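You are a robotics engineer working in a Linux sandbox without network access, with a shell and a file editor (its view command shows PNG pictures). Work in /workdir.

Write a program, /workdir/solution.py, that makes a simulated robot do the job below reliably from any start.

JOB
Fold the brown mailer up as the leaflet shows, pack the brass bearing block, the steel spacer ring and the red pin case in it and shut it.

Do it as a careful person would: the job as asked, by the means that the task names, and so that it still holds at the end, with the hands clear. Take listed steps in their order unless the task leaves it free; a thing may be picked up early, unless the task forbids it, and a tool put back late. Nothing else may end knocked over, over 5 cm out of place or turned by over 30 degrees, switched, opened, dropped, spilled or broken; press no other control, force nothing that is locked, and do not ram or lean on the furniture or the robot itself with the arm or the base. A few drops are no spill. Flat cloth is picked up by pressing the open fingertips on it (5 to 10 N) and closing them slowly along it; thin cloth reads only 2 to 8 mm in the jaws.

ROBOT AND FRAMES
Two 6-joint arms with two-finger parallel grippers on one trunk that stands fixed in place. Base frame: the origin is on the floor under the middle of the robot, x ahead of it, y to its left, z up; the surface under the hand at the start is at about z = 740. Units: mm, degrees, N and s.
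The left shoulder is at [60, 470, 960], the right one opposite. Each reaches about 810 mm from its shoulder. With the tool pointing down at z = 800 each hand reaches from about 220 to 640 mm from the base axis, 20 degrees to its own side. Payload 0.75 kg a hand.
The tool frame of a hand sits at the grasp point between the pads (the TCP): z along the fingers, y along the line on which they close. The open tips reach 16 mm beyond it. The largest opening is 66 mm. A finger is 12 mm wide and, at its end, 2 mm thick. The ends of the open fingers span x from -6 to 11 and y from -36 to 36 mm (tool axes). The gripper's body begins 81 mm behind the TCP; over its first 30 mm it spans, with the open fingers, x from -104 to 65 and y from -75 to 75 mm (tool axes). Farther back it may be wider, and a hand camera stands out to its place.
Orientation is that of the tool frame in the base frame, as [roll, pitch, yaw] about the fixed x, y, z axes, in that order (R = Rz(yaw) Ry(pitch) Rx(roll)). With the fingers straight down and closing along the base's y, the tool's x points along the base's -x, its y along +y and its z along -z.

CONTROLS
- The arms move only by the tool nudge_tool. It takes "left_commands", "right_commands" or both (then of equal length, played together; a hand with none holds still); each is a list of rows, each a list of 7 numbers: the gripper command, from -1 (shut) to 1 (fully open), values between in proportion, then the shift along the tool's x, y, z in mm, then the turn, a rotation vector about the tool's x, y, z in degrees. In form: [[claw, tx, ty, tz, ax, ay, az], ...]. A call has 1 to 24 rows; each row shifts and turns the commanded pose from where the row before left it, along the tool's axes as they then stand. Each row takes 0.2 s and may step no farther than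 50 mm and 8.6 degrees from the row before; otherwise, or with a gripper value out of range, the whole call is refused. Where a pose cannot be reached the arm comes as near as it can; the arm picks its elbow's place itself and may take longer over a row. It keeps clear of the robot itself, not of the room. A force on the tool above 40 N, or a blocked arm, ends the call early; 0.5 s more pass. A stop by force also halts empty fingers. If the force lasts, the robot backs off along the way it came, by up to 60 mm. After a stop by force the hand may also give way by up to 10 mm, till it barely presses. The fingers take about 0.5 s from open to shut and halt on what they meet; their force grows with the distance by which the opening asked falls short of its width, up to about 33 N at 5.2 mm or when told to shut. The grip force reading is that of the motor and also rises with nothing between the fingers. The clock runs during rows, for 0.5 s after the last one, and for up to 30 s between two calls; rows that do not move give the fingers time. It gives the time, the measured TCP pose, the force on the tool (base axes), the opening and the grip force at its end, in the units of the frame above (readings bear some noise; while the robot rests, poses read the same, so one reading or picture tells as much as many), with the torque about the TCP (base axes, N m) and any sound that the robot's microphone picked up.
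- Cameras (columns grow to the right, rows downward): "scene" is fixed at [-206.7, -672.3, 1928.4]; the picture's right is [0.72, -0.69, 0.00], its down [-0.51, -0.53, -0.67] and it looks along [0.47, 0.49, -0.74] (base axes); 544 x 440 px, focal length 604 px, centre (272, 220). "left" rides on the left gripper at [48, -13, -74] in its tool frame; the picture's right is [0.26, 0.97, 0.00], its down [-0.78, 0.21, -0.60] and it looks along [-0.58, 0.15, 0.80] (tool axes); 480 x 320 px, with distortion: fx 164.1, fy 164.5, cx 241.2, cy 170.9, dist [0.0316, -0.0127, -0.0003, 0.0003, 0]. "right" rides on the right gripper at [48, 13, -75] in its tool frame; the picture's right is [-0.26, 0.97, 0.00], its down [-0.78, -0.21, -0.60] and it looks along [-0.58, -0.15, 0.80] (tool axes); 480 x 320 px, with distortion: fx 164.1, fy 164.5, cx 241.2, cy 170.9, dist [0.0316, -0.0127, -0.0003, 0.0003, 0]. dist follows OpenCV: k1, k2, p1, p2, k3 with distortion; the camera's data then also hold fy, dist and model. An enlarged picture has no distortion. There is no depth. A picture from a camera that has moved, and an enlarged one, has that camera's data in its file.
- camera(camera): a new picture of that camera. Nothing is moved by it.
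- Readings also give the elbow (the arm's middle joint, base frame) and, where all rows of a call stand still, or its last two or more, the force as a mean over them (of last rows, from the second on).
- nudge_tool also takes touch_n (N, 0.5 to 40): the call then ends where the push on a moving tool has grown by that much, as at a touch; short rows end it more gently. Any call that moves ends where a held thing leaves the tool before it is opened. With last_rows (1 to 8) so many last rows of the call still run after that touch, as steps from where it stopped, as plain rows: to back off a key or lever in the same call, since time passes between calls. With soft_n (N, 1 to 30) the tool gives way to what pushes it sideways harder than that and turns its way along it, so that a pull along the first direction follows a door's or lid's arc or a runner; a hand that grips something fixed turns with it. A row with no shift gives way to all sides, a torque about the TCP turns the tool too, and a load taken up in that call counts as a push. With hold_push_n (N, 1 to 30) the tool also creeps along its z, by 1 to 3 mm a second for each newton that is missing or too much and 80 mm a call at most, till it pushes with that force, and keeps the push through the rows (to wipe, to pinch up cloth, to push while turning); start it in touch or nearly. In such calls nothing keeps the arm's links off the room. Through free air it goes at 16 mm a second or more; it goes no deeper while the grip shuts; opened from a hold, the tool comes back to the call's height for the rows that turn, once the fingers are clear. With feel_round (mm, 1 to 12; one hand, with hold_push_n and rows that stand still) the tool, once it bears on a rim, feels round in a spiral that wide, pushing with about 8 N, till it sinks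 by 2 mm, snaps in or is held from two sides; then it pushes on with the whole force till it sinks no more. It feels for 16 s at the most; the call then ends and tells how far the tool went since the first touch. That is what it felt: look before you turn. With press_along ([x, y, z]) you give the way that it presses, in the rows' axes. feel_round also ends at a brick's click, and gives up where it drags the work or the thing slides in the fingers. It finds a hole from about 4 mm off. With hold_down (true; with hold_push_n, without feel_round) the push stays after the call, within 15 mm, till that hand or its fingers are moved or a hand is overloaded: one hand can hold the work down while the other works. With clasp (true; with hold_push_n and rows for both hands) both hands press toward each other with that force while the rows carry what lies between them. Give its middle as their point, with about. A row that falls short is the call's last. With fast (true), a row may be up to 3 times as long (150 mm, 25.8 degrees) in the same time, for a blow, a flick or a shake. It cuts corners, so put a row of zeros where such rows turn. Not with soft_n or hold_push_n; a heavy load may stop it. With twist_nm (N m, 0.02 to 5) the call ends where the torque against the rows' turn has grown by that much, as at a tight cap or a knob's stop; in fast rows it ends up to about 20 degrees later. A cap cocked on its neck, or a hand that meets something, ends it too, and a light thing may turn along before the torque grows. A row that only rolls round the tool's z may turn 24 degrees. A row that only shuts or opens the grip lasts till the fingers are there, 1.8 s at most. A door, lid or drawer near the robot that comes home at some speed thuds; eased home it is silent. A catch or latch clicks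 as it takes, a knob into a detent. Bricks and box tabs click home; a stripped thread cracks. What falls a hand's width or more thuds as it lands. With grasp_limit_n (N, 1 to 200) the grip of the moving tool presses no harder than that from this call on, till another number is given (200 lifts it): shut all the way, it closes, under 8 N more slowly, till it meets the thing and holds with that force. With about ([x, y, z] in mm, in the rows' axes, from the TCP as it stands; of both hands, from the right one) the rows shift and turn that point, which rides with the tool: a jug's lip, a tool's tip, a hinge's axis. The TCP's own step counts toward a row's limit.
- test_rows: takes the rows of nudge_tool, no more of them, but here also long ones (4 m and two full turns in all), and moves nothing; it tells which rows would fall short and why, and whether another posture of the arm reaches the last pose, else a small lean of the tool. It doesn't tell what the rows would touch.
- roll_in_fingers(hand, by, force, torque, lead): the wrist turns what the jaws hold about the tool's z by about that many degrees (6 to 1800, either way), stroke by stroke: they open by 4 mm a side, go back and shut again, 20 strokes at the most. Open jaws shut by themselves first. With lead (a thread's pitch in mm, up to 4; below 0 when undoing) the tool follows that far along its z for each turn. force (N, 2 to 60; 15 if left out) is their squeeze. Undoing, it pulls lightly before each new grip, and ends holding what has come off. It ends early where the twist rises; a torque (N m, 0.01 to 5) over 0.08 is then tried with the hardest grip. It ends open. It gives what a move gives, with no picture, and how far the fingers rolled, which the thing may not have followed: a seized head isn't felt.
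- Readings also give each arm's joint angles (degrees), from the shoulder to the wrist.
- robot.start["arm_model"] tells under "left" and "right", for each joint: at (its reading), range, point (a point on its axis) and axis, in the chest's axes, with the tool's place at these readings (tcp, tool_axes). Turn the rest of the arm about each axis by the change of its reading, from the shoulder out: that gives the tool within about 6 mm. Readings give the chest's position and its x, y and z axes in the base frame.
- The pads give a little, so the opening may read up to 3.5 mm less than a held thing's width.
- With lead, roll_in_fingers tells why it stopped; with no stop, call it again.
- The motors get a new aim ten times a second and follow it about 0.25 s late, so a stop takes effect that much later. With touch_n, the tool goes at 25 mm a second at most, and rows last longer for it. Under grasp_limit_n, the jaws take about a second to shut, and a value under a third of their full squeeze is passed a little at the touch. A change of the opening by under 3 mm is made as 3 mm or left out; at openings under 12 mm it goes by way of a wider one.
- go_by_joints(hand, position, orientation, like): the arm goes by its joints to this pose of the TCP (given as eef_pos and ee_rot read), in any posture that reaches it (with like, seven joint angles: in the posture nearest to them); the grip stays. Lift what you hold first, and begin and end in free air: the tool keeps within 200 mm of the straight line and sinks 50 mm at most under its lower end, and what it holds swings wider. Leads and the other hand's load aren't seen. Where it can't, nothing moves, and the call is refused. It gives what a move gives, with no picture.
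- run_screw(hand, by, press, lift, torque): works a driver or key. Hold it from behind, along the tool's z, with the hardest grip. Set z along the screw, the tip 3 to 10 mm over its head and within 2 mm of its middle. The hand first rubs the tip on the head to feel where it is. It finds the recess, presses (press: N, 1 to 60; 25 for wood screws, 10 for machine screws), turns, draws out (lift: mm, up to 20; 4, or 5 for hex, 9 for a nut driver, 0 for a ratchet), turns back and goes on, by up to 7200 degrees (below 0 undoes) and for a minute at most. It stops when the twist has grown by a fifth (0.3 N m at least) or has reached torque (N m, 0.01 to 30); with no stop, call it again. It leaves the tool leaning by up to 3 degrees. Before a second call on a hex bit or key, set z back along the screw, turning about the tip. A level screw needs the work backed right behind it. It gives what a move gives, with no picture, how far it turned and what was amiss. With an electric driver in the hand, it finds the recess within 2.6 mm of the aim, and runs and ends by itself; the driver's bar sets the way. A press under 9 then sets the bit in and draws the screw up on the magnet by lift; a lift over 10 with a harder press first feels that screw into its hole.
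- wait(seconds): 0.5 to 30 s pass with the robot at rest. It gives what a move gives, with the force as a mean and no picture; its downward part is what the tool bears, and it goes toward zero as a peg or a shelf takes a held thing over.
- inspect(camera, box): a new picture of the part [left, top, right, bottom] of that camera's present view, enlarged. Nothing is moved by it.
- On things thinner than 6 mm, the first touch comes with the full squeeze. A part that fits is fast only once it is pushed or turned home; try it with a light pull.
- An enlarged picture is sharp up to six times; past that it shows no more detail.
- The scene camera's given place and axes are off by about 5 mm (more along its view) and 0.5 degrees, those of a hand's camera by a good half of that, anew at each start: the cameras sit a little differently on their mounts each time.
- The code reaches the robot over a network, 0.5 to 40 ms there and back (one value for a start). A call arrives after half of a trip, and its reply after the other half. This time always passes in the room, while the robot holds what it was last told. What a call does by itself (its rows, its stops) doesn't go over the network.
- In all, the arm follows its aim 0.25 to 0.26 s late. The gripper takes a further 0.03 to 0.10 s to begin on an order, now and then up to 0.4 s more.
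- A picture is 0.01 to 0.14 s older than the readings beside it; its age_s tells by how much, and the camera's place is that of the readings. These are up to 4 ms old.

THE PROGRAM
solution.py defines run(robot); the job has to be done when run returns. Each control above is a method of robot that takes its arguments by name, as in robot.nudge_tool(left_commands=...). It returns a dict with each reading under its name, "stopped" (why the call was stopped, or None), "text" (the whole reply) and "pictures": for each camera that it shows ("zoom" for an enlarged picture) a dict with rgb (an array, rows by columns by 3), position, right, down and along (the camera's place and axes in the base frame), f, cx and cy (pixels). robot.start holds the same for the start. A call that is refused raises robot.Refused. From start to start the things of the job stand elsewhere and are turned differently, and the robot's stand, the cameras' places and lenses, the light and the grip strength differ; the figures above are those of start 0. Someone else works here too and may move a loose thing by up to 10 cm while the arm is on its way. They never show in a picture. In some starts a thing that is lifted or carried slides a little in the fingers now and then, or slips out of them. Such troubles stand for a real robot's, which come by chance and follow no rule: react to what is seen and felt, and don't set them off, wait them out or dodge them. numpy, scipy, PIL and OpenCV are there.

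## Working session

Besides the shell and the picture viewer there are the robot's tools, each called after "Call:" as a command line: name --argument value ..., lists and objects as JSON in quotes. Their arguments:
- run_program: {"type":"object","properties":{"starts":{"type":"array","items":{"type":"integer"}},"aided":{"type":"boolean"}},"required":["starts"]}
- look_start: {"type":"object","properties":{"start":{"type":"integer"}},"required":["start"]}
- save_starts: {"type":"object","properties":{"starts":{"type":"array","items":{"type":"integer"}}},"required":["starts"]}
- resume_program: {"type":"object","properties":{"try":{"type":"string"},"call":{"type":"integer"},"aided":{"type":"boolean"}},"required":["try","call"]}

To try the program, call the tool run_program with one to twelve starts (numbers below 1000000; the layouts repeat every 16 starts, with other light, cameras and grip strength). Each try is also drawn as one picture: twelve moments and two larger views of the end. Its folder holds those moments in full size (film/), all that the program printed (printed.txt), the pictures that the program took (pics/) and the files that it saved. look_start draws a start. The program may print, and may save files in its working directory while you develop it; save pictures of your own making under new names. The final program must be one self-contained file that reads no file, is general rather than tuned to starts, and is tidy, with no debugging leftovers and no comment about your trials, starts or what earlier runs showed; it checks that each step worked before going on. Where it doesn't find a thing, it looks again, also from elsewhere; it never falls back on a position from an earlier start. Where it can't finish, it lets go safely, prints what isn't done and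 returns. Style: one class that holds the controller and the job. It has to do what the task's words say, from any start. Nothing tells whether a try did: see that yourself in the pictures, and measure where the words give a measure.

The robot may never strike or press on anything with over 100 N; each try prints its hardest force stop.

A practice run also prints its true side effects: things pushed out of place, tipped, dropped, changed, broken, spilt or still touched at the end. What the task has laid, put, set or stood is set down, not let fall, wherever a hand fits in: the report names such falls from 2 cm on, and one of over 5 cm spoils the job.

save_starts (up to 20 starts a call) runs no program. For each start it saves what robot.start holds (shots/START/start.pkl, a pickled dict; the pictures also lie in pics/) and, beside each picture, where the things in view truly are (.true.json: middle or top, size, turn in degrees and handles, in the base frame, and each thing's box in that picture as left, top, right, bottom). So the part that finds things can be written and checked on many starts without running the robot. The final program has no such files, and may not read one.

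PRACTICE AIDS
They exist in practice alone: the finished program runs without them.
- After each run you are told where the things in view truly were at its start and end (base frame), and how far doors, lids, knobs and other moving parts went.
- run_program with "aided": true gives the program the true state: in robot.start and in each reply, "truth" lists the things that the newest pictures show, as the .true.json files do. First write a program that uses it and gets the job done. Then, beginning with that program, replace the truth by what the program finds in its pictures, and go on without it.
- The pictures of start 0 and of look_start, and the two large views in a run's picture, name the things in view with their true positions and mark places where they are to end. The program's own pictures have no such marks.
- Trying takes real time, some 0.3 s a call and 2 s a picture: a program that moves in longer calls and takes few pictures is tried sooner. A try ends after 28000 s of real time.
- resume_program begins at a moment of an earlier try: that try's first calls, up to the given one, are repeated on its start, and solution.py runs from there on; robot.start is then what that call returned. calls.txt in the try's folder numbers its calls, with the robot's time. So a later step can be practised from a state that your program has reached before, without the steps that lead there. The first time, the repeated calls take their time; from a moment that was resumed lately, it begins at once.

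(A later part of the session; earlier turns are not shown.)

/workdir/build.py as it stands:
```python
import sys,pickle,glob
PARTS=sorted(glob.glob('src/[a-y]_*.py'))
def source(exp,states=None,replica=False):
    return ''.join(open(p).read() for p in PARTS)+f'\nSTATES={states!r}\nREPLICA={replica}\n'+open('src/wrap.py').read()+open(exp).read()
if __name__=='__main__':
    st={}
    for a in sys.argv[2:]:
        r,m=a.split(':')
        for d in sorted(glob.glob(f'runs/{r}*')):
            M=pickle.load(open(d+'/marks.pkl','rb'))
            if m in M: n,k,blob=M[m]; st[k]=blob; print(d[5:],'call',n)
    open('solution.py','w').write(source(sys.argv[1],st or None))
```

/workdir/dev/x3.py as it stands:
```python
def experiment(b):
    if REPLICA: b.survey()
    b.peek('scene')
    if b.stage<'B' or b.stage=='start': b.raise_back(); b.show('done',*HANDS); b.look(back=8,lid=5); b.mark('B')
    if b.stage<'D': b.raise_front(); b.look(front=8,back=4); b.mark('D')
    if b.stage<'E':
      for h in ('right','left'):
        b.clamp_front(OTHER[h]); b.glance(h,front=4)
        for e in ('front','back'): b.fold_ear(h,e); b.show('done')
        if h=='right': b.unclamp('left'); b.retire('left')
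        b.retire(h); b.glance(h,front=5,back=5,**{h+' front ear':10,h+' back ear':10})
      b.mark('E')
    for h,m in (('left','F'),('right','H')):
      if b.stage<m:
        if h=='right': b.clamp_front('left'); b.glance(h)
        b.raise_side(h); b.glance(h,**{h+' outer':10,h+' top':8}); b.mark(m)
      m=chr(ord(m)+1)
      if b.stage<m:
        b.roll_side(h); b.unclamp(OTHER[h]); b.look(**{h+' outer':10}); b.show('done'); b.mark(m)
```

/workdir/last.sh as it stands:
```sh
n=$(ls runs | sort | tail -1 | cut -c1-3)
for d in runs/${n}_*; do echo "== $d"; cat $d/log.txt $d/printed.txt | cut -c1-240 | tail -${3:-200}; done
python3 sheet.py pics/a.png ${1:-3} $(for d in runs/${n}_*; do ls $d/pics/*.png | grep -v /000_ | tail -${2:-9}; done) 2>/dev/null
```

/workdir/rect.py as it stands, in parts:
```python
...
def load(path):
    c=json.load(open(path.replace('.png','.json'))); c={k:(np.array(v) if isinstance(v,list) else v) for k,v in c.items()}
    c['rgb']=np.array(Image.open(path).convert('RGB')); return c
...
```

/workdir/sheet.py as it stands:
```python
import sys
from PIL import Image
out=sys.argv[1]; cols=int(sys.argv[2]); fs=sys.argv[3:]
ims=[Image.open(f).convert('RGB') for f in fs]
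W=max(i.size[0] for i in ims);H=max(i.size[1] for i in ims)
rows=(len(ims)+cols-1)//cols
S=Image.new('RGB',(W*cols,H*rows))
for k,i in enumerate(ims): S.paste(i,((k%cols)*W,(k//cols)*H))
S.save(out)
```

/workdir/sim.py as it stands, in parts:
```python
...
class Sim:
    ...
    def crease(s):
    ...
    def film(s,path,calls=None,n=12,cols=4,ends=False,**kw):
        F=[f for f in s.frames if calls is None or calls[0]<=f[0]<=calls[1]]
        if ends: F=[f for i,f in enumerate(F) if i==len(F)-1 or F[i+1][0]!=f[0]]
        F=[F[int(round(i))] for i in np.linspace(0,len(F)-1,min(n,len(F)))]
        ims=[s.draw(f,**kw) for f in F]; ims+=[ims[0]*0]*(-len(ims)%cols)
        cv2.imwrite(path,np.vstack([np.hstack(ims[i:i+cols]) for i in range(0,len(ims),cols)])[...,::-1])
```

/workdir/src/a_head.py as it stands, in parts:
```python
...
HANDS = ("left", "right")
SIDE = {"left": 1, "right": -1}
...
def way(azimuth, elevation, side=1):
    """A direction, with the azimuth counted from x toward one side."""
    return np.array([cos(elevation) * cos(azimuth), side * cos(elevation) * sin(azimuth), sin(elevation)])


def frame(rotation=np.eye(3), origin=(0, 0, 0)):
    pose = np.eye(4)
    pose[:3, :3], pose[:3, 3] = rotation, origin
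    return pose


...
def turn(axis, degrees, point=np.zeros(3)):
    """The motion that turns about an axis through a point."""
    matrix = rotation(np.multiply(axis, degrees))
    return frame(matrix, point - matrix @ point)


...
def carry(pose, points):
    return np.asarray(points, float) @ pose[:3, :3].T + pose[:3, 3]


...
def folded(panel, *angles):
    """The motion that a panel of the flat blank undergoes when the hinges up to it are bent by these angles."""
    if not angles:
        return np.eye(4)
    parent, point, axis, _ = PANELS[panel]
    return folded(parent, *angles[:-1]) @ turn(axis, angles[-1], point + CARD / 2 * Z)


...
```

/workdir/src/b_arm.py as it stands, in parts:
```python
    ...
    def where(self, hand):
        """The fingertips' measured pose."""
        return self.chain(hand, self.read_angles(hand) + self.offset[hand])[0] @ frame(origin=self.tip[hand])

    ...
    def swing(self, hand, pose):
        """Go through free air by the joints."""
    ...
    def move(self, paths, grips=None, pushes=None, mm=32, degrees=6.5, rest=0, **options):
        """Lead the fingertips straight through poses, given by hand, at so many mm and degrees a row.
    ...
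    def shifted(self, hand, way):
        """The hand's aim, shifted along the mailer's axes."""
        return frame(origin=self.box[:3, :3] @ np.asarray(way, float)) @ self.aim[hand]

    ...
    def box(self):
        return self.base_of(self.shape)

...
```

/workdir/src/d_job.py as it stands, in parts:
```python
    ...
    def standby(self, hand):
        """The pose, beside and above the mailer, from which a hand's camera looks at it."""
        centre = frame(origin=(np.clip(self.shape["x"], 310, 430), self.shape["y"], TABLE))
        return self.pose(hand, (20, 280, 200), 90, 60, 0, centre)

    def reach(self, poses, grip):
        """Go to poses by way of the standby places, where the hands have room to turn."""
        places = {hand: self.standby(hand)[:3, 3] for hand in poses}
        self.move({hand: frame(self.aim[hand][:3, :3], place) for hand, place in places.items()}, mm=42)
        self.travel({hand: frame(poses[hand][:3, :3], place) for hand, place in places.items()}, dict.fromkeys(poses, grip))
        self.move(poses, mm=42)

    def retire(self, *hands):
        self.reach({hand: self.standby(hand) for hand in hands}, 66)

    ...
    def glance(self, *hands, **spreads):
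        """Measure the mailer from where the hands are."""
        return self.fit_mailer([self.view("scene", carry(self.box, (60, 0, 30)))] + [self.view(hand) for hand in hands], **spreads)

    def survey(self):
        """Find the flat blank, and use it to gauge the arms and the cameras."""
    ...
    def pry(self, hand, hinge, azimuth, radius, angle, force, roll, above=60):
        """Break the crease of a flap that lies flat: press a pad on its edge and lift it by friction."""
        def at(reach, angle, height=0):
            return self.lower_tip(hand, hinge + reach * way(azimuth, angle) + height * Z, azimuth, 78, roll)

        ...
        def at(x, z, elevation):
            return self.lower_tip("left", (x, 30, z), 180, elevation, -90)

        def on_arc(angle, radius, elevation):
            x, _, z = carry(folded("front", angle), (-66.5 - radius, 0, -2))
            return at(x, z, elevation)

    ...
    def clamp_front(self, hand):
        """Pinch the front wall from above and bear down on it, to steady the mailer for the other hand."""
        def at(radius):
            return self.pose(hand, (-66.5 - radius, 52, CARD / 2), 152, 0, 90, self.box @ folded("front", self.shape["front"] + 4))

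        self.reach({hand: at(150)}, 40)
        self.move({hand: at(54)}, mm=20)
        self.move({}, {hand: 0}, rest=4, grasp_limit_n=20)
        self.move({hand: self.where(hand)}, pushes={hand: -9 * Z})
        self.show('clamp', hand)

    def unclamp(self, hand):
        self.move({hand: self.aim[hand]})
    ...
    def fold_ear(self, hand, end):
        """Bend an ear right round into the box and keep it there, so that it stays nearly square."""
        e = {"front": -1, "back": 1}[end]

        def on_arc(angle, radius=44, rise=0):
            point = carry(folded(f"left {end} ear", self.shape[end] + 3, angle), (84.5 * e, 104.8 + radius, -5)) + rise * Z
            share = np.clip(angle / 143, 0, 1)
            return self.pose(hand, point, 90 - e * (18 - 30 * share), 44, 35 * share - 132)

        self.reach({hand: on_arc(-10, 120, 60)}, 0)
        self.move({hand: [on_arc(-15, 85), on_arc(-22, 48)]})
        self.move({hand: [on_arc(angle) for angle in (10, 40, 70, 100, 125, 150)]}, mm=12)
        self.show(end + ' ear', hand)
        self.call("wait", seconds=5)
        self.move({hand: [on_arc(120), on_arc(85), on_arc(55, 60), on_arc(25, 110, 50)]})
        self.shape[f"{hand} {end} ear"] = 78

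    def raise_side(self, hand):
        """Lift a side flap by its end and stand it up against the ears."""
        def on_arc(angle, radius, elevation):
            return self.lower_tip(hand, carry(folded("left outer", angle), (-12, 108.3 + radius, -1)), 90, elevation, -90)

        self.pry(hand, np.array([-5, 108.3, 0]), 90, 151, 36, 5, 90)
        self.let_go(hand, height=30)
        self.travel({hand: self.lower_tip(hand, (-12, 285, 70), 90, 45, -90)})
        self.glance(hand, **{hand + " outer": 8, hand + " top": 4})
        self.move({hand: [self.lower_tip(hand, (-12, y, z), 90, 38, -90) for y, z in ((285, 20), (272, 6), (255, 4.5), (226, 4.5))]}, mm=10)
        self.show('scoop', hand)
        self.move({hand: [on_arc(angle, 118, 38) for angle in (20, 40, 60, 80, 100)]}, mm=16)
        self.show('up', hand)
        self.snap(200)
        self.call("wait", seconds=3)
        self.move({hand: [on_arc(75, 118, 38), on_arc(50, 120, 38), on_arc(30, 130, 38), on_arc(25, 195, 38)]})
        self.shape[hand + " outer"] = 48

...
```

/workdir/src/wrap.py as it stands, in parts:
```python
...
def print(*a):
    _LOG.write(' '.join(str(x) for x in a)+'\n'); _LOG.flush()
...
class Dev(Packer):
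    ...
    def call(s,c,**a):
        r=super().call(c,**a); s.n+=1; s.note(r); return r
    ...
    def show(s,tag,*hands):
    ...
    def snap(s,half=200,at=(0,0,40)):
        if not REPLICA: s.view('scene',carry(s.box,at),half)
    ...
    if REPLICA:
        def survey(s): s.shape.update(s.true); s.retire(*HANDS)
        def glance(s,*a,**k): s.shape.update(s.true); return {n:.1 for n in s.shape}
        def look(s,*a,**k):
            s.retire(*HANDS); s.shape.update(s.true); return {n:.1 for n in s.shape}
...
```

View /workdir/pics/f.png

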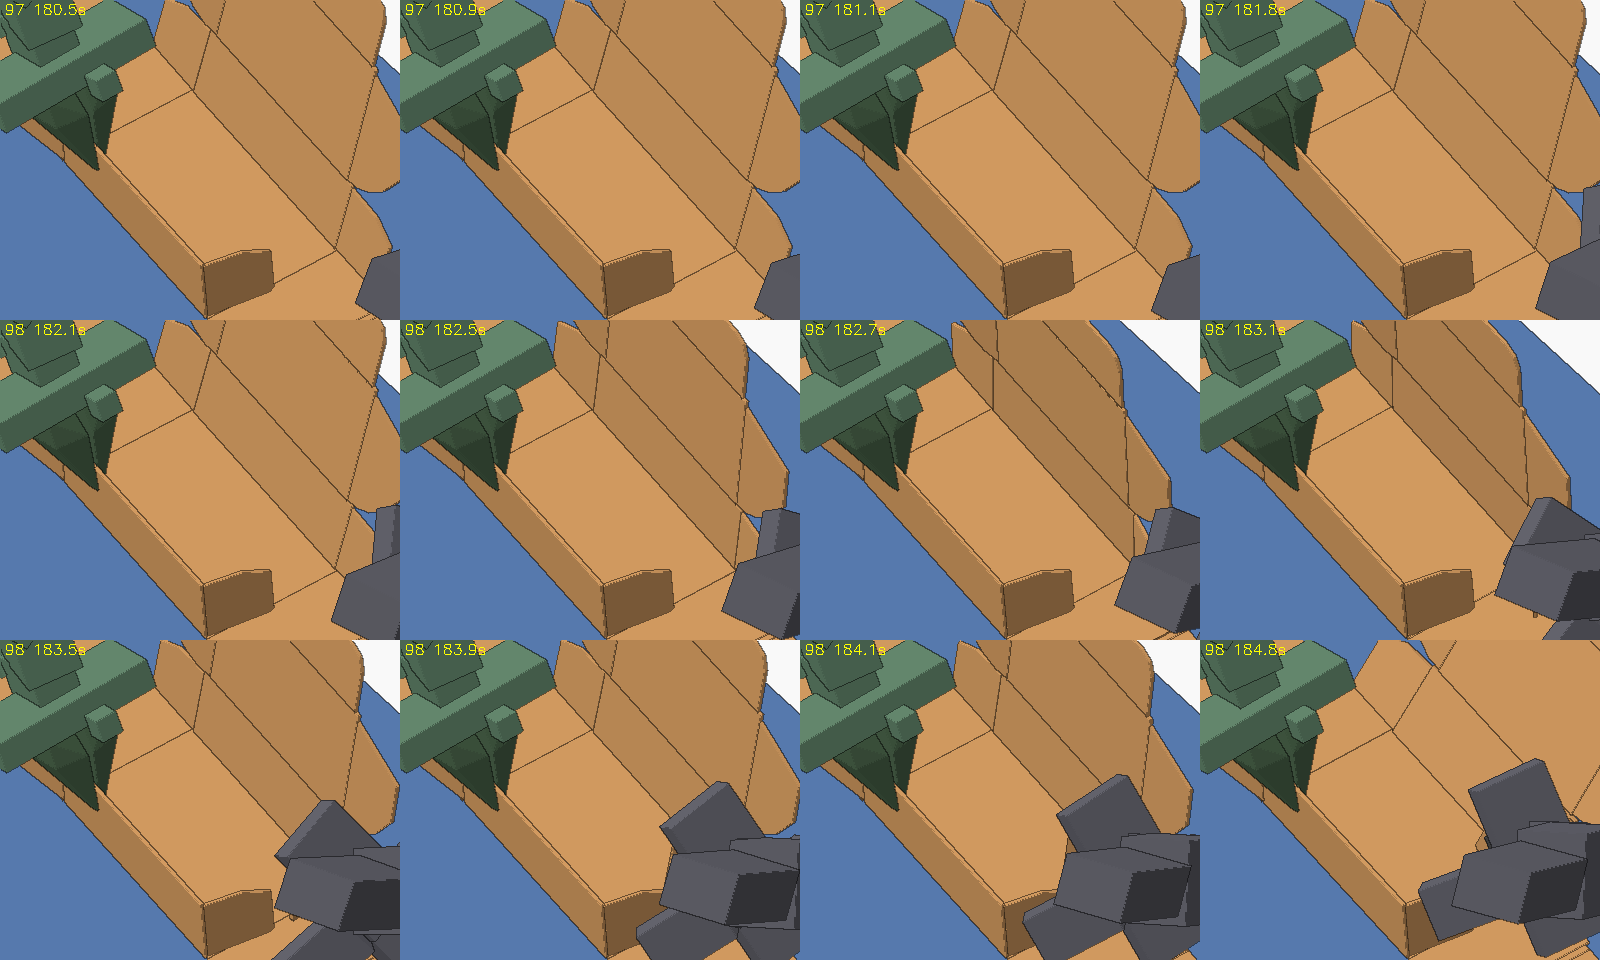

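```bash
cd /workdir && cat > rs2.py <<'E'
"""dev: replica with saved stage states.  rs2.py exp.py [from-mark] [simparams] [filmparams]"""
import sys,time,warnings,pickle,os; warnings.filterwarnings('ignore')
from sim import *
from build import source
KEYS=('top','rest','latched','cmd','qc','gc','aim','gaim','off','ncall','t0')
def save(S,b,name):
    st=np.zeros(mujoco.mj_stateSize(S.m,mujoco.mjtState.mjSTATE_INTEGRATION)); mujoco.mj_getState(S.m,S.d,st,mujoco.mjtState.mjSTATE_INTEGRATION)
    os.makedirs('st',exist_ok=True)
    pickle.dump((st,{k:getattr(S,k) for k in KEYS},S.m.actuator_forcerange.copy(),{k:v for k,v in b.__dict__.items() if k not in('robot',)}),open(f'st/{name}.pkl','wb'))
def runsim(exp,mark='',start=0,seed=0,keep=True,**par):
    g={}; exec(compile(source(exp,None,True),'src','exec'),g); S=Sim(start,seed,**par); t=time.time()
    Dev=g['Dev']; b=Dev(S); m0=Dev.mark
    if mark:
        st,k,fr,d=pickle.load(open(f'st/{mark}.pkl','rb')); mujoco.mj_setState(S.m,S.d,st,mujoco.mjtState.mjSTATE_INTEGRATION); S.__dict__.update(k); S.m.actuator_forcerange[:]=fr; b.__dict__.update(d); S.crease(); mujoco.mj_forward(S.m,S.d)
    else: b.survey()
    def mk(s,n):
        m0(s,n)
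        if keep: save(S,s,n)
    Dev.mark=mk
    try: g['experiment'](b)
    except Exception:
        import traceback; print(traceback.format_exc()[-500:])
    print('sim',round(b.now['time']),'real',round(time.time()-t,1)); return S,b
if __name__=='__main__':
    a=sys.argv+['']*3
    kw=dict(at=(285,0,0),brk=.6)|eval('dict(%s)'%a[3]); fk=eval('dict(%s)'%a[4])
    S,b=runsim(a[1],a[2],**kw)
    if fk: S.film('pics/f.png',**fk)
E
sed -i '/if REPLICA: b.survey()/d' dev/x3.py
python3 - <<'E'
p='/workdir/src/d_job.py'; s=open(p).read()
s=s.replace("        self.move({hand: [on_arc(angle) for angle in (10, 40, 70, 100, 125, 150)]}, mm=12)\n","        for angle in (10, 40, 70, 100, 125, 135,142,150): self.move({hand: on_arc(angle)}, mm=12); self.show(str(angle),hand)\n")
open(p,'w').write(s)
E
python3 rs2.py dev/x3.py "" | cut -c1-200 | grep -A45 "front ear r" | grep -v "^     " | head -14
```

```text
 98 front ear r[-36 -69 24] e[2.9 0.7 4.5] f[1 -1 2] q[33 44 95 71 44 143] box(-2,1,-1) F86 B75 lfe-9 lw14 rfe140
100 done      box(-3,1,-1) F86 B75 lfe-9 lw14 rfe79
105 10        r[72 -147  28] e[3. 1.9 8.8] f[18 6 -5] q[18 53 74 55 61 115] box(-4,1,-1) F86 B83 lid2 lfe-9 lw14 rfe79 rbe4
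   HIT 106 fold_ear:764 ('right_rail', 'rw') 0.5
106 40        r[53 -144  32] e[5.3 -1.5 8. ] f[15 4 -6] q[19 47 85 61 53 120] box(-4,2,-1) tilt2 F88 B94 lid2 lfe-9 lw14 rfe79 rbe18
   HIT 107 fold_ear:764 ('right_rail', 'rw') 0.3
107 70        r[37 -127  35] e[5.4 -1.1 8.1] f[14 5 -6] q[23 43 92 68 45 127] box(-4,2,-1) F88 B86 lid2 lfe-9 lw14 rfe79 rbe52
108 100       r[32 -105  37] e[5.3 -1.  8.3] f[13 6 -6] q[27 42 95 74 38 136] box(-4,2,-1) F87 B82 lfe-9 lw14 rfe79 rbe94
109 125       r[35 -85 33] e[3.4 -0.2 5.8] f[-11 -9  7] q[30 43 94 78 33 145] box(-4,2,-1) F86 B85 lid2 lfe-9 lw14 rfe79 rbe131
110 135       r[38 -78 32] e[2.7 0.4 5.3] f[-11 -10  7] q[31 43 93 79 31 149] box(-4,2,-1) F87 B80 lfe-9 lw14 rfe79 rbe140
111 142       r[45 -76 34] e[5.6 -1.8 7.7] f[-12 -12  9] q[31 44 92 79 30 152] box(-4,2,-1) F87 B70 lfe-9 lw14 rfe79 rbe143
112 150       r[54 -75 35] e[11. -4.8 10.3] f[-13 -13  9] q[31 44 91 78 30 154] box(-3,3,-1) F87 B53 lfe-9 lw14 rfe79 rbe143
112 back ear  r[54 -75 35] e[11. -4.8 10.3] f[-13 -13  9] q[31 44 91 78 30 154] box(-3,3,-1) F87 B53 lfe-9 lw14 rfe79 rbe143
114 done      box(-4,3,-1) F87 B57 lfe-9 lw13 rfe79 rbe82
```

```bash
cd /workdir && sed -i "s/self.move({hand: on_arc(angle)}, mm=12); self.show(str(angle),hand)/self.move({hand: on_arc(angle)}, mm=12); self.show(str(angle),hand); print('dq',np.round((self.read_angles(hand)-self.goal[hand])*10),self.play[hand],self.trim[hand])/" src/d_job.py && python3 rs2.py dev/x3.py D | cut -c1-200 | grep -B1 "^dq" | head -24
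```

```text
        l_fing1>F:11.8 l_fing-1>F:10.2 r_fing1>rfe:0.7
dq [ 4. -5.  0. -0.  2.  2.] [-1.   1.  -1.  -1.  -0.8  1. ] [0. 0. 0. 0. 0. 0.]
--
        l_fing1>F:9.2 l_fing-1>F:10.1 r_fing1>rfe:1.1 r_fing-1>rfe:1.1
dq [ 5. -5.  1.  1.  5. -1.] [-1.  1. -1. -1.  1.  1.] [0. 0. 0. 0. 0. 0.]
--
        l_fing1>F:9.6 l_fing-1>F:11.0 r_fing1>rfe:1.2
dq [ 2. -4.  1.  3.  4. -2.] [-1.  1. -1. -1.  1.  1.] [0. 0. 0. 0. 0. 0.]
--
        l_fing1>F:9.2 l_fing-1>F:10.0 r_fing1>rfe:0.7
dq [ 0. -4.  0.  4.  3. -2.] [ 1.  1. -1. -1.  1.  1.] [0. 0. 0. 0. 0. 0.]
--
        l_fing1>F:9.4 l_fing-1>F:10.9 r_fing1>rfe:1.0
dq [-1. -4. -0.  3.  2. -2.] [ 1.  1. -1. -1.  1.  1.] [0. 0. 0. 0. 0. 0.]
--
        l_fing1>F:10.0 l_fing-1>F:11.5 r_fing1>rfe:0.6
dq [-2. -4. -0.  3.  2. -2.] [ 1.  1. -1. -1.  1.  1.] [0. 0. 0. 0. 0. 0.]
--
        l_fing1>F:9.6 l_fing-1>F:10.4 r_fing1>rfe:0.6
dq [-2. -4. -1.  3.  2. -1.] [ 1.  1. -1. -1.  1.  1.] [0. 0. 0. 0. 0. 0.]
--
        l_fing1>F:10.1 l_fing-1>F:10.1 r_fing1>rfe:0.6
dq [-2. -3. -3.  1.  3. -1.] [ 1.   0.7 -0.2  0.6 -0.5  1. ] [0. 0. 0. 0. 0. 0.]
--
```

```bash
cd /workdir && python3 - <<'E'
p='/workdir/src/d_job.py'; s=open(p).read()
import re
i=s.index("        for angle in (10, 40, 70, 100, 125, 135,142,150)"); j=s.index("\n",i)
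s=s[:i]+"        self.move({hand: [on_arc(angle) for angle in (10, 40, 70, 100, 125, 141)]}, mm=12)"+s[j:]
open(p,'w').write(s)
p='/workdir/src/wrap.py'; s=open(p).read()
s=s.replace("def survey(s): s.shape.update(s.true); s.retire(*HANDS)","def survey(s):\n            s.shape.update(s.true)\n            for h in HANDS: s.swing(h,s.standby(h))")
open(p,'w').write(s)
E
python3 rs2.py dev/x3.py "" | cut -c1-200 | grep -v "^        " 
```

```text
 16 edge      l[218 128  7] e[-0.3 2.5 0.2] f[-10 16 -1] q[34 52 67 12 56 28] box(0,-0,-0) 
 17 pried     l[218 113 45] e[0.3 -2.3 4.8] f[-5 10 -1] q[35 49 64 11 60 30] box(0,-0,-0) lw40
 29 28        l[192 88 99] e[6.3 6.6 -0.6] f[13 -3 -7] q[24 44 101 110 61 95] r[-13 -94  3] e[-1.1 -0.5 -0. ] f[0 -1 20] q[46 33 129 118 35 -67] box(0,-0,-0) B22 lid7 lw16
 31 pinch     l[37 80 151] e[3.5 0.3 6.2] f[8 -3 -3] q[35 27 130 122 68 5] r[-13 -94  3] e[-1.1 -0.5 -0.2] f[0 -1 19] q[46 33 129 118 35 -68] box(1,-1,-1) B100 lid3 lw3
 35 147       l[-64 74 92] e[-6.8 -6.3 10. ] f[3 -2 10] q[31 45 118 132 74 -46] box(-8,-7,0) B137 lid12 lbe-8 rbe-8
 39 done      l[76 218 149] e[0.4 -0.1 2. ] f[14 -2 -6] q[4 43 92 89 77 53] r[-187 -192 100] e[0.3 0.1 0.3] f[8 7 -8] q[31 8 142 87 38 -46] box(4,5,6) B76 lid3 lw12
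MARK B 44
 58 edge      l[-106  16  7] e[-1.4 1.  0.1] f[-15  7 -2] q[61 50 70 -13 56 -16] box(0,-0,-0) B75 lid3 lw12
 59 pried     l[-92 16 49] e[-0.8 0.9 0.4] f[-12  6 -1] q[60 47 67 -12 62 -19] box(2,-0,-0) F35 B75 lid3 lw12
 69 scoop     l[-99 30 24] e[-2.4 -0. -2.8] f[-5 15 6] q[70 46 85 -55 52 22] r[26 -94  3] e[-0.4 0.1 -0.2] f[5 1 17] q[27 56 73 60 50 -19] box(0,0,-0) F14 B75 lid3 lw12
 70 148       l[5 28 50] e[-3.6 -1.8 2.6] f[-15 22  9] q[55 50 65 -30 54 -15] r[26 -94  3] e[-0.3 0.1 -0.2] f[4 1 17] q[27 56 73 60 50 -19] box(1,0,-0) F143 B75 lid3 lfe-21 lw12 rfe-21
MARK D 77
 83 clamp     l[-70 53 53] e[0.2 0.1 -0.4] f[1 -2 15] q[45 33 98 33 29 113] box(0,1,0) F87 B75 lid3 lfe-9 lw12 rfe-9
 89 front ear r[-33 -77 17] e[1.2 -2.8 -2.7] f[-15 -8  6] q[31 50 81 60 54 147] box(-2,0,-1) F87 B76 lid3 lfe-9 lw12 rfe130
 91 done      box(-3,1,-1) F86 B76 lid3 lfe-9 lw12 rfe73
STOPPED force 57 in row 1
Traceback (most recent call last):
  File "/workdir/rs2.py", line 20, in runsim
    try: g['experiment'](b)
  File "src", line 895, in experiment
  File "src", line 763, in fold_ear
  File "src", line 289, in move
Trouble: a move was stopped: force 57 in row 1

sim 181 real 18.9
```

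```bash
cd /workdir && python3 - <<'E'
p='/workdir/src/d_job.py'; s=open(p).read()
s=s.replace('''        self.move({}, {hand: 0}, rest=4, grasp_limit_n=20)
        self.move({hand: self.where(hand)}, pushes={hand: -9 * Z})
''','''        self.move({}, {hand: 0}, rest=4, grasp_limit_n=20)
        self.shape.update(x=425, y=0, yaw=0)
        self.move({hand: at(54)}, mm=12, degrees=3)
        self.move({hand: self.where(hand)}, pushes={hand: -9 * Z})
''')
s=s.replace("(10, 40, 70, 100, 125, 141)","(10, 40, 70, 100, 125, 146)")
open(p,'w').write(s)
E
python3 rs2.py dev/x3.py D | cut -c1-200  
```

```text
 84 clamp     l[-72 54 52] e[-2.5 1.7 -4.7] f[1 -1 12] q[48 31 103 35 28 108] box(-2,1,-0) F86 B74 lid3 lfe-9 lw12 rfe-9
        l_fing-1>F:21.1 r_fing1>floor:7.8 l_fing1>F:24.5
   HIT 89 fold_ear:765 ('right_bracket', 'margin') 167.3
 90 front ear r[-35 -74 18] e[2. -2.1 -1.8] f[-11 -8  6] q[35 42 100 72 44 139] box(-3,0,-1) F86 B76 lid3 lfe-9 lw12 rfe133
        l_fing1>F:12.2 l_fing-1>F:11.6 r_fing1>rfe:51.3
 92 done      box(-4,0,-2) F86 B76 lid3 lfe-9 lw12 rfe75
        l_fing1>F:10.2 l_fing-1>F:11.6 r_fing1>rfe:0.8
 97 back ear  r[49 -79 29] e[8.1 -7.3 3.3] f[-12 -13 11] q[33 42 97 82 30 148] box(-4,2,-1) F87 B61 lid3 lfe-9 lw12 rfe75 rbe143
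        l_fing1>F:14.9 l_fing-1>F:13.0 r_fing-1>rbe:2.0 r_fing1>rbe:10.1
 99 done      box(-4,3,-1) F87 B66 lid3 lfe-9 lw12 rfe75 rbe82
        l_fing1>F:9.3 l_fing-1>F:11.2 r_fing1>rbe:6.0
116 clamp     r[-71 -53 53] e[-0.2 -0.3 -0.8] f[1 3 14] q[48 30 103 35 27 108] box(-0,-1,-0) F86 B65 lid3 lfe-9 lw11 rfe75 rbe81
        l_fing1>F:5.9 l_fing-1>F:6.4 r_fing-1>F:31.2 r_fing1>F:20.1
   HIT 121 fold_ear:765 ('left_bracket', 'margin') 235.8
122 front ear l[-36 74 18] e[1.1 2.5 -2.4] f[-11  9  6] q[34 42 99 71 44 139] box(-1,-1,0) F86 B66 lid3 lfe137 lw12 rfe75 rbe81
        r_fing1>F:16.5 r_fing-1>F:10.9 l_fing-1>lfe:1.8 l_fing1>lfe:1.0
124 done      box(-2,-2,1) F86 B66 lid3 lfe77 lw12 rfe75 rbe81
        l_fing-1>lfe:0.6 r_fing1>F:10.6 r_fing-1>F:9.5
129 back ear  l[49 76 30] e[3.6 4. 0.8] f[-12 11  9] q[33 43 95 80 31 150] box(-3,-3,1) F86 B62 lid3 lfe77 lbe143 lw12 rfe75 rbe81
        r_fing1>F:10.7 r_fing-1>F:9.6 l_fing1>lbe:1.1 l_fing-1>lbe:6.4
131 done      box(-3,-3,1) F86 B64 lid3 lfe77 lbe82 lw12 rfe75 rbe81
        l_fing-1>lbe:3.7 r_fing1>F:11.1 r_fing-1>F:9.8
MARK E 136
141 edge      l[-5 226  7] e[0. 1.9 0.2] f[-7 11 1] q[30 32 106 17 37 17] box(-1,-1,-0) F86 B67 lid3 lfe77 lbe81 lw12 rfe75 rbe81
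        r_fing1>F:11.1 r_fing-1>F:10.0 l_fing1>table:39.9 l_fing1>lI:5.9
143 pried     l[-11 183 96] e[-6.3 -12.2  1.8] f[-2 3 -6] q[35 24 99 14 50 26] box(-1,-2,-0) F87 B67 lid3 lfe77 lbe81 lw12 lT5 rfe75 rbe81
        l_fing1>lI:5.9 r_fing1>F:11.2 r_fing-1>F:10.0
147 scoop     l[-13 207 29] e[-0.7 1.7 -1.9] f[-10  5  8] q[16 35 118 84 49 125] box(-0,-0,0) F87 B67 lid3 lfe76 lbe81 lw12 lO4 lT9 lI3 rfe75 rbe81
        r_fing1>F:10.8 r_fing-1>F:10.2 l_fing-1>lI:0.7
148 up        l[-9 72 143] e[2.5 2.8 -2.1] f[-11 10  3] q[34 26 103 73 42 161] box(-1,-0,0) F87 B66 lid3 lfe90 lbe92 lw12 lO91 lT15 lI7 rfe75 rbe81
        l_fing-1>lI:1.5 r_fing1>F:18.2 r_fing-1>F:18.4
MARK F 151
153 flat      l[-12 83 85] e[9.9 5.3 4.6] f[-11 17  4] q[48 39 73 1 65 175] box(-1,-0,0) tilt2 F89 B68 lid3 lfe91 lbe102 lw12 lO91 lT41 lI45 rfe75 rbe81 MISS163
        l_fing-1>lI:1.0 r_fing1>F:11.1 r_fing-1>F:10.2 l_fing1>lI:2.9
STOPPED force 41 in row 13
Traceback (most recent call last):
  File "/workdir/rs2.py", line 20, in runsim
    try: g['experiment'](b)
         ~~~~~~~~~~~~~~~^^^
  File "src", line 907, in experiment
  File "src", line 801, in roll_side
  File "src", line 289, in move
Trouble: a move was stopped: force 41 in row 13

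sim 313 real 20.3
```

```bash
cd /workdir && python3 - <<'E'
p='/workdir/src/d_job.py'; s=open(p).read()
s=s.replace("self.shape.update(x=425, y=0, yaw=0)","self.shape.update(x=450, y=0, yaw=0)")
s=s.replace("(84.5 * e, 104.8 + radius, -5)","(79 * e, 104.8 + radius, -5)")
s=s.replace("(10, 40, 70, 100, 125, 146)]","(10, 40, 70, 100, 125, 141 - 5 * e)]")
i=s.index("    def raise_side(")
s=s[:i]+'''    def side_pose(self, hand, y, z, elevation, finger):
        """A pose for work on a side wall, leaning away from the lid, with the outer (1) or inner (-1) fingertip at a point."""
        pose = self.pose(hand, (-20, y, z), 90, elevation, 90, self.box @ turn(Y, -15 * elevation / 90, np.array([-20, 0, z])))
        return pose @ frame(origin=finger * np.sign(pose[:3, 1] @ self.box[:3, :3] @ way(270, 90 - elevation, SIDE[hand])) * Y)

    def raise_side(self, hand):
        """Lift a side flap by its end and stand it up against the ears."""
        def on_arc(angle, radius):
            return self.side_pose(hand, *carry(folded("left outer", angle), (0, 108.3 + radius, -1))[1:], 38, 34)

        self.pry(hand, np.array([-20, 108.3, 0]), 90, 151, 36, 5, 90)
        self.move({hand: [self.side_pose(hand, 290, 70, 55, 34), self.side_pose(hand, 285, 30, 38, 34)]})
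        self.glance(hand, **{hand + " outer": 8, hand + " top": 4})
        self.move({hand: [self.side_pose(hand, y, z, 38, 34) for y, z in ((272, 6), (255, 4.5), (226, 4.5))]}, mm=10)
        self.show('scoop', hand)
        self.move({hand: [on_arc(angle, 118) for angle in (20, 40, 60, 80, 100)]}, mm=16)
        self.show('up', hand)
        self.snap(200)
        self.call("wait", seconds=3)
        self.move({hand: [on_arc(75, 118), on_arc(50, 120), on_arc(30, 130), on_arc(25, 195)]})
        self.shape[hand + " outer"] = 48

    def roll_side(self, hand):
        """Roll the inner wall over the ears with one finger, while the other backs the outer wall, and squeeze it home."""
        def on_inner(outer, fold, radius, elevation, off=2):
            point = carry(folded("left inner", outer, min(fold, 90), max(fold - 90, 0)), (0, 188.1 + radius, -off))
            return self.side_pose(hand, *point[1:], elevation, -34)

        outer, fold = self.shape[hand + " outer"], self.shape[hand + " top"] + self.shape[hand + " inner"]
        self.move({hand: [on_inner(outer, fold, 110, 50, 25), on_inner(outer, fold, 50, 50, 22)]}, {hand: 66})
        self.move({hand: [on_inner((outer + 92) / 2, fold, 48, 52), on_inner(92, fold + 10, 48, 60), on_inner(92, 50, 52, 75), on_inner(92, 85, 56, 88)]}, mm=14)
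        self.show('flat', hand)
        squeeze = ((66, 68), (64, 54), (52, 38), (34, 26), (20, 23))
        self.move({hand: [self.side_pose(hand, 110.5, z, 90, opening / 2) for opening, z in squeeze]},
                  {hand: [opening for opening, _ in squeeze]}, mm=5)
        self.show('rolled', hand)
        self.snap(150)
        self.move({hand: self.side_pose(hand, 105, 23, 90, 0)}, {hand: 0}, rest=5, grasp_limit_n=20)
        self.show('shut', hand)
        self.move({}, {hand: 30}, rest=2)
        self.move({hand: self.shifted(hand, 90 * Z)})
        self.shape.update({f"{hand} {name}": 90 for name in ("outer", "top", "inner", "front ear", "back ear")}, front=89, back=89)

'''
open(p,'w').write(s)
E
python3 rs2.py dev/x3.py D "" "az=200,el=25,half=200,calls=(140,160),n=16" | cut -c1-200  
```

```text
 84 clamp     l[-67 54 53] e[-0.6 -0.1 -0.3] f[1 -2 15] q[45 33 98 34 31 108] box(3,2,1) F86 B75 lid3 lfe-9 lw12 rfe-9
        l_fing-1>F:18.9 r_fing1>floor:7.8 l_fing1>F:24.5
 90 front ear r[-35 -75 12] e[1.2 -2.7 -2.6] f[-12 -9  6] q[32 46 91 67 47 143] box(-2,0,-1) F86 B75 lid3 lfe-9 lw12 rfe136
        l_fing1>F:11.8 l_fing-1>F:11.5 r_fing1>rfe:1.3 r_fing-1>rfe:1.0
 92 done      box(-3,1,-1) F86 B76 lid3 lfe-9 lw12 rfe77
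        l_fing1>F:11.2 l_fing-1>F:11.6 r_fing1>rfe:0.6
 97 back ear  r[36 -80 19] e[1. -2.4 -2.1] f[-12 -9  7] q[31 46 90 75 34 151] box(-3,2,-1) F87 B83 lid4 lfe-9 lw12 rfe77 rbe138
        l_fing1>F:10.2 l_fing-1>F:11.7 r_fing-1>rbe:1.9 r_fing1>rbe:1.6
 99 done      box(-4,3,-1) F87 B74 lid3 lfe-9 lw12 rfe76 rbe78
        l_fing1>F:10.1 l_fing-1>F:11.7 r_fing1>rbe:0.9
116 clamp     r[-73 -52 52] e[-2. -0.7 -3.2] f[1 1 13] q[46 33 98 35 30 108] box(-3,0,0) F86 B75 lid3 lfe-9 lw11 rfe76 rbe77
        l_fing1>F:10.1 l_fing-1>F:10.1 r_fing-1>F:23.0 r_fing1>F:21.3
122 front ear l[-35 74 12] e[1.2 2.6 -2.6] f[-12  9  6] q[33 45 94 68 46 141] box(-3,-0,1) F86 B76 lid3 lfe136 lw12 rfe76 rbe77
        r_fing1>F:11.5 r_fing-1>F:9.4 l_fing-1>lfe:1.3 l_fing1>lfe:1.0
124 done      box(-4,-1,1) F86 B76 lid3 lfe77 lw12 rfe76 rbe77
        l_fing-1>lfe:0.6 r_fing1>F:10.7 r_fing-1>F:9.6
129 back ear  l[36 80 19] e[1.  2.5 -2.1] f[-11  9  7] q[31 45 92 77 33 149] box(-5,-1,1) F87 B82 lid3 lfe77 lbe139 lw12 rfe76 rbe77
        r_fing1>F:11.1 r_fing-1>F:9.7 l_fing1>lbe:1.7 l_fing-1>lbe:1.5
131 done      box(-5,-2,0) F87 B75 lid3 lfe76 lbe79 lw12 rfe76 rbe77
        l_fing-1>lbe:1.0 r_fing1>F:11.1 r_fing-1>F:9.8
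MARK E 136
141 edge      l[-20 226  7] e[-0.1 2.  0.2] f[-7 11 1] q[29 33 105 17 38 17] box(-1,-1,-0) F87 B77 lid3 lfe76 lbe78 lw12 rfe76 rbe77
        r_fing1>F:11.1 r_fing-1>F:10.1 l_fing1>table:35.4 l_fing1>lI:5.8
143 pried     l[-26 183 96] e[-6.3 -12.5  1.8] f[-2 3 -6] q[34 24 99 14 51 26] box(-1,-2,-0) F87 B76 lid3 lfe76 lbe78 lw12 lT6 rfe76 rbe77
        l_fing1>lI:5.7 r_fing1>F:11.2 r_fing-1>F:10.0
146 scoop     l[-23 207 29] e[-0.4 1.9 -2. ] f[-10  5  8] q[16 35 118 88 47 -63] box(-0,-0,-0) F87 B76 lid3 lfe76 lbe78 lw12 lO4 lT10 lI3 rfe76 rbe77
        r_fing1>F:5.1 r_fing-1>F:5.2 l_fing1>lI:0.9
147 up        l[-20 72 143] e[2.6 2.9 -2.2] f[-11 10  2] q[34 26 104 75 39 -26] box(-1,0,0) F87 B74 lid3 lfe90 lbe92 lw12 lO91 lT16 lI6 rfe76 rbe77
        l_fing1>lI:1.4 r_fing1>F:18.5 r_fing-1>F:19.5
MARK F 150
152 flat      l[-16 81 80] e[3.6 3.5 0.3] f[-10 16  3] q[51 37 80 -13 53 59] box(0,-0,-0) F88 B77 lid3 lfe90 lbe99 lw12 lO91 lT60 lI29 rfe76 rbe77
        l_fing1>lI:1.2 r_fing1>F:10.7 r_fing-1>F:10.3 l_fing-1>lI:2.0
153 rolled    l[-17 99 30] e[3.2 -1.5 7. ] f[10 -13  0] q[51 40 85 -17 46 62] box(0,-1,-0) F88 B81 lid3 lfe89 lbe89 lw12 lO89 lT48 lI117 rfe76 rbe77
        l_fing-1>lI:12.3 r_fing1>F:11.3 r_fing-1>F:8.8 l_fing1>lO:18.3
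154 shut      l[-18 105 29] e[2. 0.4 5.9] f[4 -6 0] q[50 39 87 -17 45 61] box(-2,0,-1) F88 B83 lid3 lfe90 lbe90 lw12 lO90 lT56 lI124 rfe76 rbe77
        l_fing1>lO:24.0 l_fing-1>lI:24.7 r_fing1>F:14.2 r_fing-1>F:15.5
162 done      box(0,0,0) F80 B76 lid3 lfe79 lbe78 lw12 lO48 lT28 lI67 rfe76 rbe77
        l_fing1>lO:18.9 l_fing-1>lI:6.3 r_fing1>F:18.8 r_fing-1>F:15.7 l_fing1>lT:1.0 l_fing1>lI:0.1
MARK G 163
170 clamp     l[-70 54 53] e[0.  0.1 -0.3] f[1 -2 14] q[46 32 99 34 28 108] box(1,2,0) F85 B76 lid3 lfe81 lbe78 lw11 lO41 lT28 lI66 rfe76 rbe77
        l_fing-1>lI:0.7 l_fing1>F:11.4 l_fing-1>F:11.6
175 edge      r[-20 -226  7] e[-0.2 -1.7 0.2] f[-7 -10  1] q[28 34 102 17 40 16] box(-0,1,0) F85 B76 lid3 lfe81 lbe78 lw12 lO41 lT28 lI66 rfe76 rbe77
        l_fing1>F:9.2 l_fing-1>F:9.8 l_fing-1>lI:0.1 r_fing-1>table:13.6 r_fing-1>rI:5.7
177 pried     r[-27 -182  96] e[-6.6 13.4 1.8] f[-3 -3 -6] q[33 26 96 14 52 24] box(-1,3,0) F85 B76 lid3 lfe81 lbe78 lw12 lO41 lT27 lI65 rfe76 rbe77 rT5
        l_fing1>F:11.6 l_fing-1>F:11.4 r_fing-1>rI:5.7 l_fing-1>lI:0.1
180 scoop     r[-23 -207  29] e[-0.3 -2. -2.1] f[-10 -5  8] q[15 36 116 86 48 -61] box(-0,0,-0) F85 B76 lid3 lfe81 lbe78 lw12 lO41 lT27 lI64 rfe76 rbe77 rO4 rT9 rI3
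        l_fing1>F:10.1 l_fing-1>F:11.7 l_fing-1>lI:0.1 r_fing-1>rI:0.9
181 up        r[-20 -72 143] e[2.6 -3. -2.2] f[-12 -10  2] q[33 27 101 73 40 -25] box(-1,1,-0) F85 B74 lid3 lfe81 lbe78 lw12 lO41 lT27 lI64 rfe90 rbe91 rO91 rT14 rI6
        l_fing1>F:10.2 l_fing-1>F:11.5 l_fing-1>lI:0.2 r_fing-1>rI:1.4
MARK H 184
186 flat      r[-16 -81 80] e[3.6 -3.5 0.3] f[-11 -16  3] q[51 38 77 -13 54 58] box(-1,1,-0) F85 B77 lid3 lfe81 lbe78 lw12 lO41 lT27 lI64 rfe99 rbe100 rO91 rT59 rI29
        l_fing1>F:10.3 l_fing-1>F:11.5 l_fing-1>lI:0.2 r_fing-1>rI:1.0 r_fing1>rI:1.9
187 rolled    r[-17 -98 30] e[2.8 2.1 7.1] f[10 13 0] q[50 41 83 -16 46 61] box(-1,1,0) F85 B81 lid3 lfe81 lbe78 lw12 lO41 lT27 lI64 rfe89 rbe89 rO89 rT48 rI117
        l_fing1>F:10.1 l_fing-1>F:11.7 l_fing-1>lI:0.1 r_fing1>rI:12.6 r_fing-1>rO:10.8
   HIT 188 roll_side:809 ('left_rail', 'lI') 0.0
188 shut      r[-19 -105  28] e[1.3 -0.2 4.9] f[4 6 -1] q[50 40 85 -16 46 60] box(-3,0,0) F86 B83 lid3 lfe82 lbe78 lw12 lO41 lT27 lI64 rfe90 rbe90 rO90 rT59 rI121
        l_fing1>F:10.1 l_fing-1>F:10.8 r_fing1>rI:24.0 r_fing-1>rO:20.2 l_fing-1>lI:0.1
   HIT 189 roll_side:811 ('left_rail', 'lI') 0.1
   HIT 190 roll_side:812 ('left_rail', 'lI') 0.1
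   HIT 191 unclamp:751 ('left_rail', 'lI') 0.2
196 done      box(0,0,0) F80 B75 lid3 lfe78 lbe78 lw12 lO47 lT28 lI65 rfe78 rbe78 rO48 rT28 rI66
        l_fing1>F:10.1 l_fing-1>F:11.9 l_fing-1>lI:0.2 r_fing1>rI:17.7 r_fing-1>rO:13.8
MARK I 197
sim 387 real 29.4
```

```bash
cd /workdir && sed -i "s/for h,m in (('left','F'),('right','H')):/for h,m in (('left','F'),):/" dev/x3.py && python3 build.py dev/x3.py 016:A
```

```text
016_start0 call 49
```

Call:
resume_program --try "016_start0" --call 49 --aided true

```text
start 0: the program ran to its end; ended at 214 s after 91 calls; force stops 0; side effects: none; picture: runs/027_start0/film.png
truly, at the start (base frame, mm): brown mailer middle [324.0, 143.0, 741.0], turned -124.0 degrees; brass bearing block middle [541.0, -389.0, 748.0], turned 105.0 degrees; brown mailer inside top [327.0, 141.0, 743.0], turned -124.0 degrees; steel spacer ring middle [658.0, 450.0, 748.0], turned 159.0 degrees; red pin case middle [645.0, 238.0, 749.0], turned -63.0 degrees; brown mailer right back ear middle [331.0, -26.0, 741.0], turned to 0.0 degrees (shut 90.0, open 0.0); brown mailer right lid wing middle [423.0, -76.0, 741.0], turned to 0.0 degrees (shut 90.0, open 0.0); brown mailer right outer wall middle [242.0, 23.0, 741.0], turned to -0.0 degrees (shut 90.0, open 0.0); brown mailer back wall middle [409.0, 85.0, 741.0], turned to -0.0 degrees (shut 90.0, open 0.0); brown mailer right wall top middle [219.0, -9.0, 741.0], turned to 0.0 degrees (shut 90.0, open 0.0); brown mailer lid middle [492.0, 28.0, 741.0], turned to -0.0 degrees (shut 90.0, open 0.0); brown mailer right inner wall middle [197.0, -42.0, 741.0], turned to 0.0 degrees (shut 90.0, open 0.0); brown mailer left front ear middle [316.0, 312.0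, 741.0], turned to -0.0 degrees (shut 90.0, open 0.0); brown mailer left outer wall middle [406.0, 263.0, 741.0], turned to 0.0 degrees (shut 90.0, open 0.0); brown mailer left wall top middle [428.0, 296.0, 741.0], turned to 0.0 degrees (shut 90.0, open 0.0); brown mailer left inner wall middle [450.0, 328.0, 741.0], turned to 0.0 degrees (shut 90.0, open 0.0)
truly, at the end (base frame, mm): brown mailer middle [488.0, 15.0, 741.0], turned -91.0 degrees; brass bearing block middle [541.0, -389.0, 748.0], turned 105.0 degrees; brown mailer inside top [492.0, 15.0, 743.0], turned -91.0 degrees; steel spacer ring middle [658.0, 450.0, 748.0], turned 159.0 degrees; red pin case middle [645.0, 238.0, 749.0], turned -63.0 degrees; brown mailer left front ear middle [388.0, 152.0, 742.0], turned to 0.2 degrees (shut 90.0, open 0.0); brown mailer front wall middle [385.0, 17.0, 742.0], turned to 0.0 degrees (shut 90.0, open 0.0); brown mailer right lid wing middle [590.0, -111.0, 875.0], turned to 0.8 degrees (shut 90.0, open 0.0); brown mailer right inner wall middle [484.0, -209.0, 742.0], turned to -0.1 degrees (shut 90.0, open 0.0); brown mailer right wall top middle [485.0, -169.0, 742.0], turned to -0.0 degrees (shut 90.0, open 0.0); brown mailer left outer wall middle [490.0, 160.0, 742.0], turned to 0.0 degrees (shut 90.0, open 0.0); brown mailer left wall top middle [491.0, 200.0, 741.0], turned to -0.0 degrees (shut 90.0, open 0.0); brown mailer right outer wall middle [485.0, -130.0, 742.0], turned to 0.0 degrees (shut 90.0, open 0.0); brown mailer right back ear middle [562.0, -121.0, 775.0], turned to -1.1 degrees (shut 90.0, open 0.0); brown mailer left inner wall middle [491.0, 240.0, 742.0], turned to 0.1 degrees (shut 90.0, open 0.0); brown mailer right front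 ear middle [384.0, -118.0, 742.0], turned to 0.8 degrees (shut 90.0, open 0.0)
truly, parts that move: brown mailer right back ear turns from 90 (shut) to 0 (open) degrees: 0 at the start, -2.2 to 2.3 on the way, -1.1 at the end; brown mailer right lid wing turns from 90 (shut) to 0 (open) degrees: 0 at the start, 0 to 0.8 on the way, 0.8 at the end; brown mailer right outer wall turns from 90 (shut) to 0 (open) degrees: -0 at the start, -0 to 3.6 on the way, 0 at the end; brown mailer back wall turns from 90 (shut) to 0 (open) degrees: -0 at the start, -0 to 140.2 on the way, 74.1 at the end; brown mailer right wall top turns from 90 (shut) to 0 (open) degrees: 0 at the start, 0 to 0.3 on the way, -0 at the end; brown mailer lid turns from 90 (shut) to 0 (open) degrees: -0 at the start, -0 to 11.6 on the way, 0 at the end; brown mailer right inner wall turns from 90 (shut) to 0 (open) degrees: 0 at the start, -0.1 to 0 on the way, -0.1 at the end; brown mailer left front ear turns from 90 (shut) to 0 (open) degrees: -0 at the start, -0 to 0.2 on the way, 0.2 at the end
```

```bash
cd /workdir && bash last.sh 3 6
```

```text
== runs/027_start0
 63 edge      l[220 127  7] e[2.2 1.2 -0.1] f[1 11 -3] box(-2,-2,-0) 
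 64 pried     l[220 118 39] e[2.2 2.3 -1.9] f[0 9 -3] box(-2,-3,-0) lw30
 76 fit x 276(+4~0) y 28(+0~0) yaw -5(+1~0) lw 9(-0~1)
 78 28        l[192 89 96] e[5.8 7.9 -3.3] f[9 0 -9] r[-17 -91  6] e[-1.2 0.2 0.1] f[-1 -2 21] box(-3,-1,-1) tilt3 B17 lid8 lw17 rfe3 rbe2 rO4
 80 pinch     l[36 82 149] e[2.9 1.7 4. ] f[1 2 1] r[-17 -92  6] e[-1.1 -0.1 -0.1] f[0 1 20] box(-3,-1,-2) B100 lid4 lw9
 84 147       l[-55 77 90] e[2. -3.2 7.9] f[2 -1 8] box(-4,-8,-1) B138 lid12 lbe-3 lw7
 88 done      l[77 220 146] e[0.9 2. -1.4] f[9 -1 -6] r[-217 -162 102] e[-0.2 -2.2 -0.7] f[-2 1 -3] box(7,3,6) B79 lw8
 95 fit x 471(+4~0) y 10(+2~0) yaw 6(-0~0) B 78(-1~0) lid 0(+0~1)
MARK B 96 t 142.5
104 fit x 472(+4~0) y 11(+2~0) yaw 6(-0~0)
112 edge      l[-83 24 10] e[22.  8.7 3.2] f[-10  2 -2] box(17,-14,-8) F2 B74 lw8
113 pried     l[-48 39 46] e[42.6 24.4 -2.7] f[1 -2 -5] box(18,-14,-9) B74 lw8
124 fit x 491(+3~0) y 17(+2~0) yaw -1(+0~0) F 1(+1~1)
125 scoop     l[-97 28 28] e[-0.1 -1.9 1. ] f[-3 7 3] r[19 -94  4] e[0.1 2.4 0.2] f[-1 1 19] box(-3,-2,-0) B74 lw8
126 148       l[10 32 46] e[1.4 1.6 -1.1] f[-10 10  3] r[19 -95  4] e[0.1 2.2 -0. ] f[0 1 18] box(-3,-2,-0) B74 lw8
136 fit x 491(+3~0) y 18(+3~0) yaw -1(+0~0) F 0(+0~0) B 74(-0~0)
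MARK D 137 t 206.2
   NOTE 140 left hand out of reach, approached as far as the arm can row 9 (row 9: the arm would meet the robot's body; short by 32.0 mm and 5.0 degrees)
Traceback (most recent call last):
  File "solution.py", line 890, in run
    try: experiment(b)
         ~~~~~~~~~~^^^
  File "solution.py", line 900, in experiment
    b.clamp_front(OTHER[h]); b.glance(h,front=4)
    ~~~~~~~~~~~~~^^^^^^^^^^
  File "solution.py", line 742, in clamp_front
    self.reach({hand: at(150)}, 40)
    ~~~~~~~~~~^^^^^^^^^^^^^^^^^^^^^
  File "solution.py", line 571, in reach
    self.move(poses, mm=42)
    ~~~~~~~~~^^^^^^^^^^^^^^
  File "solution.py", line 289, in move
    raise Trouble(f"a move was stopped: {stop}")
<run_path>.Trouble: a move was stopped: row 9 (row 9: the arm would meet the robot's body; short by 32.0 mm and 5.0 degrees)

time 214.1
```

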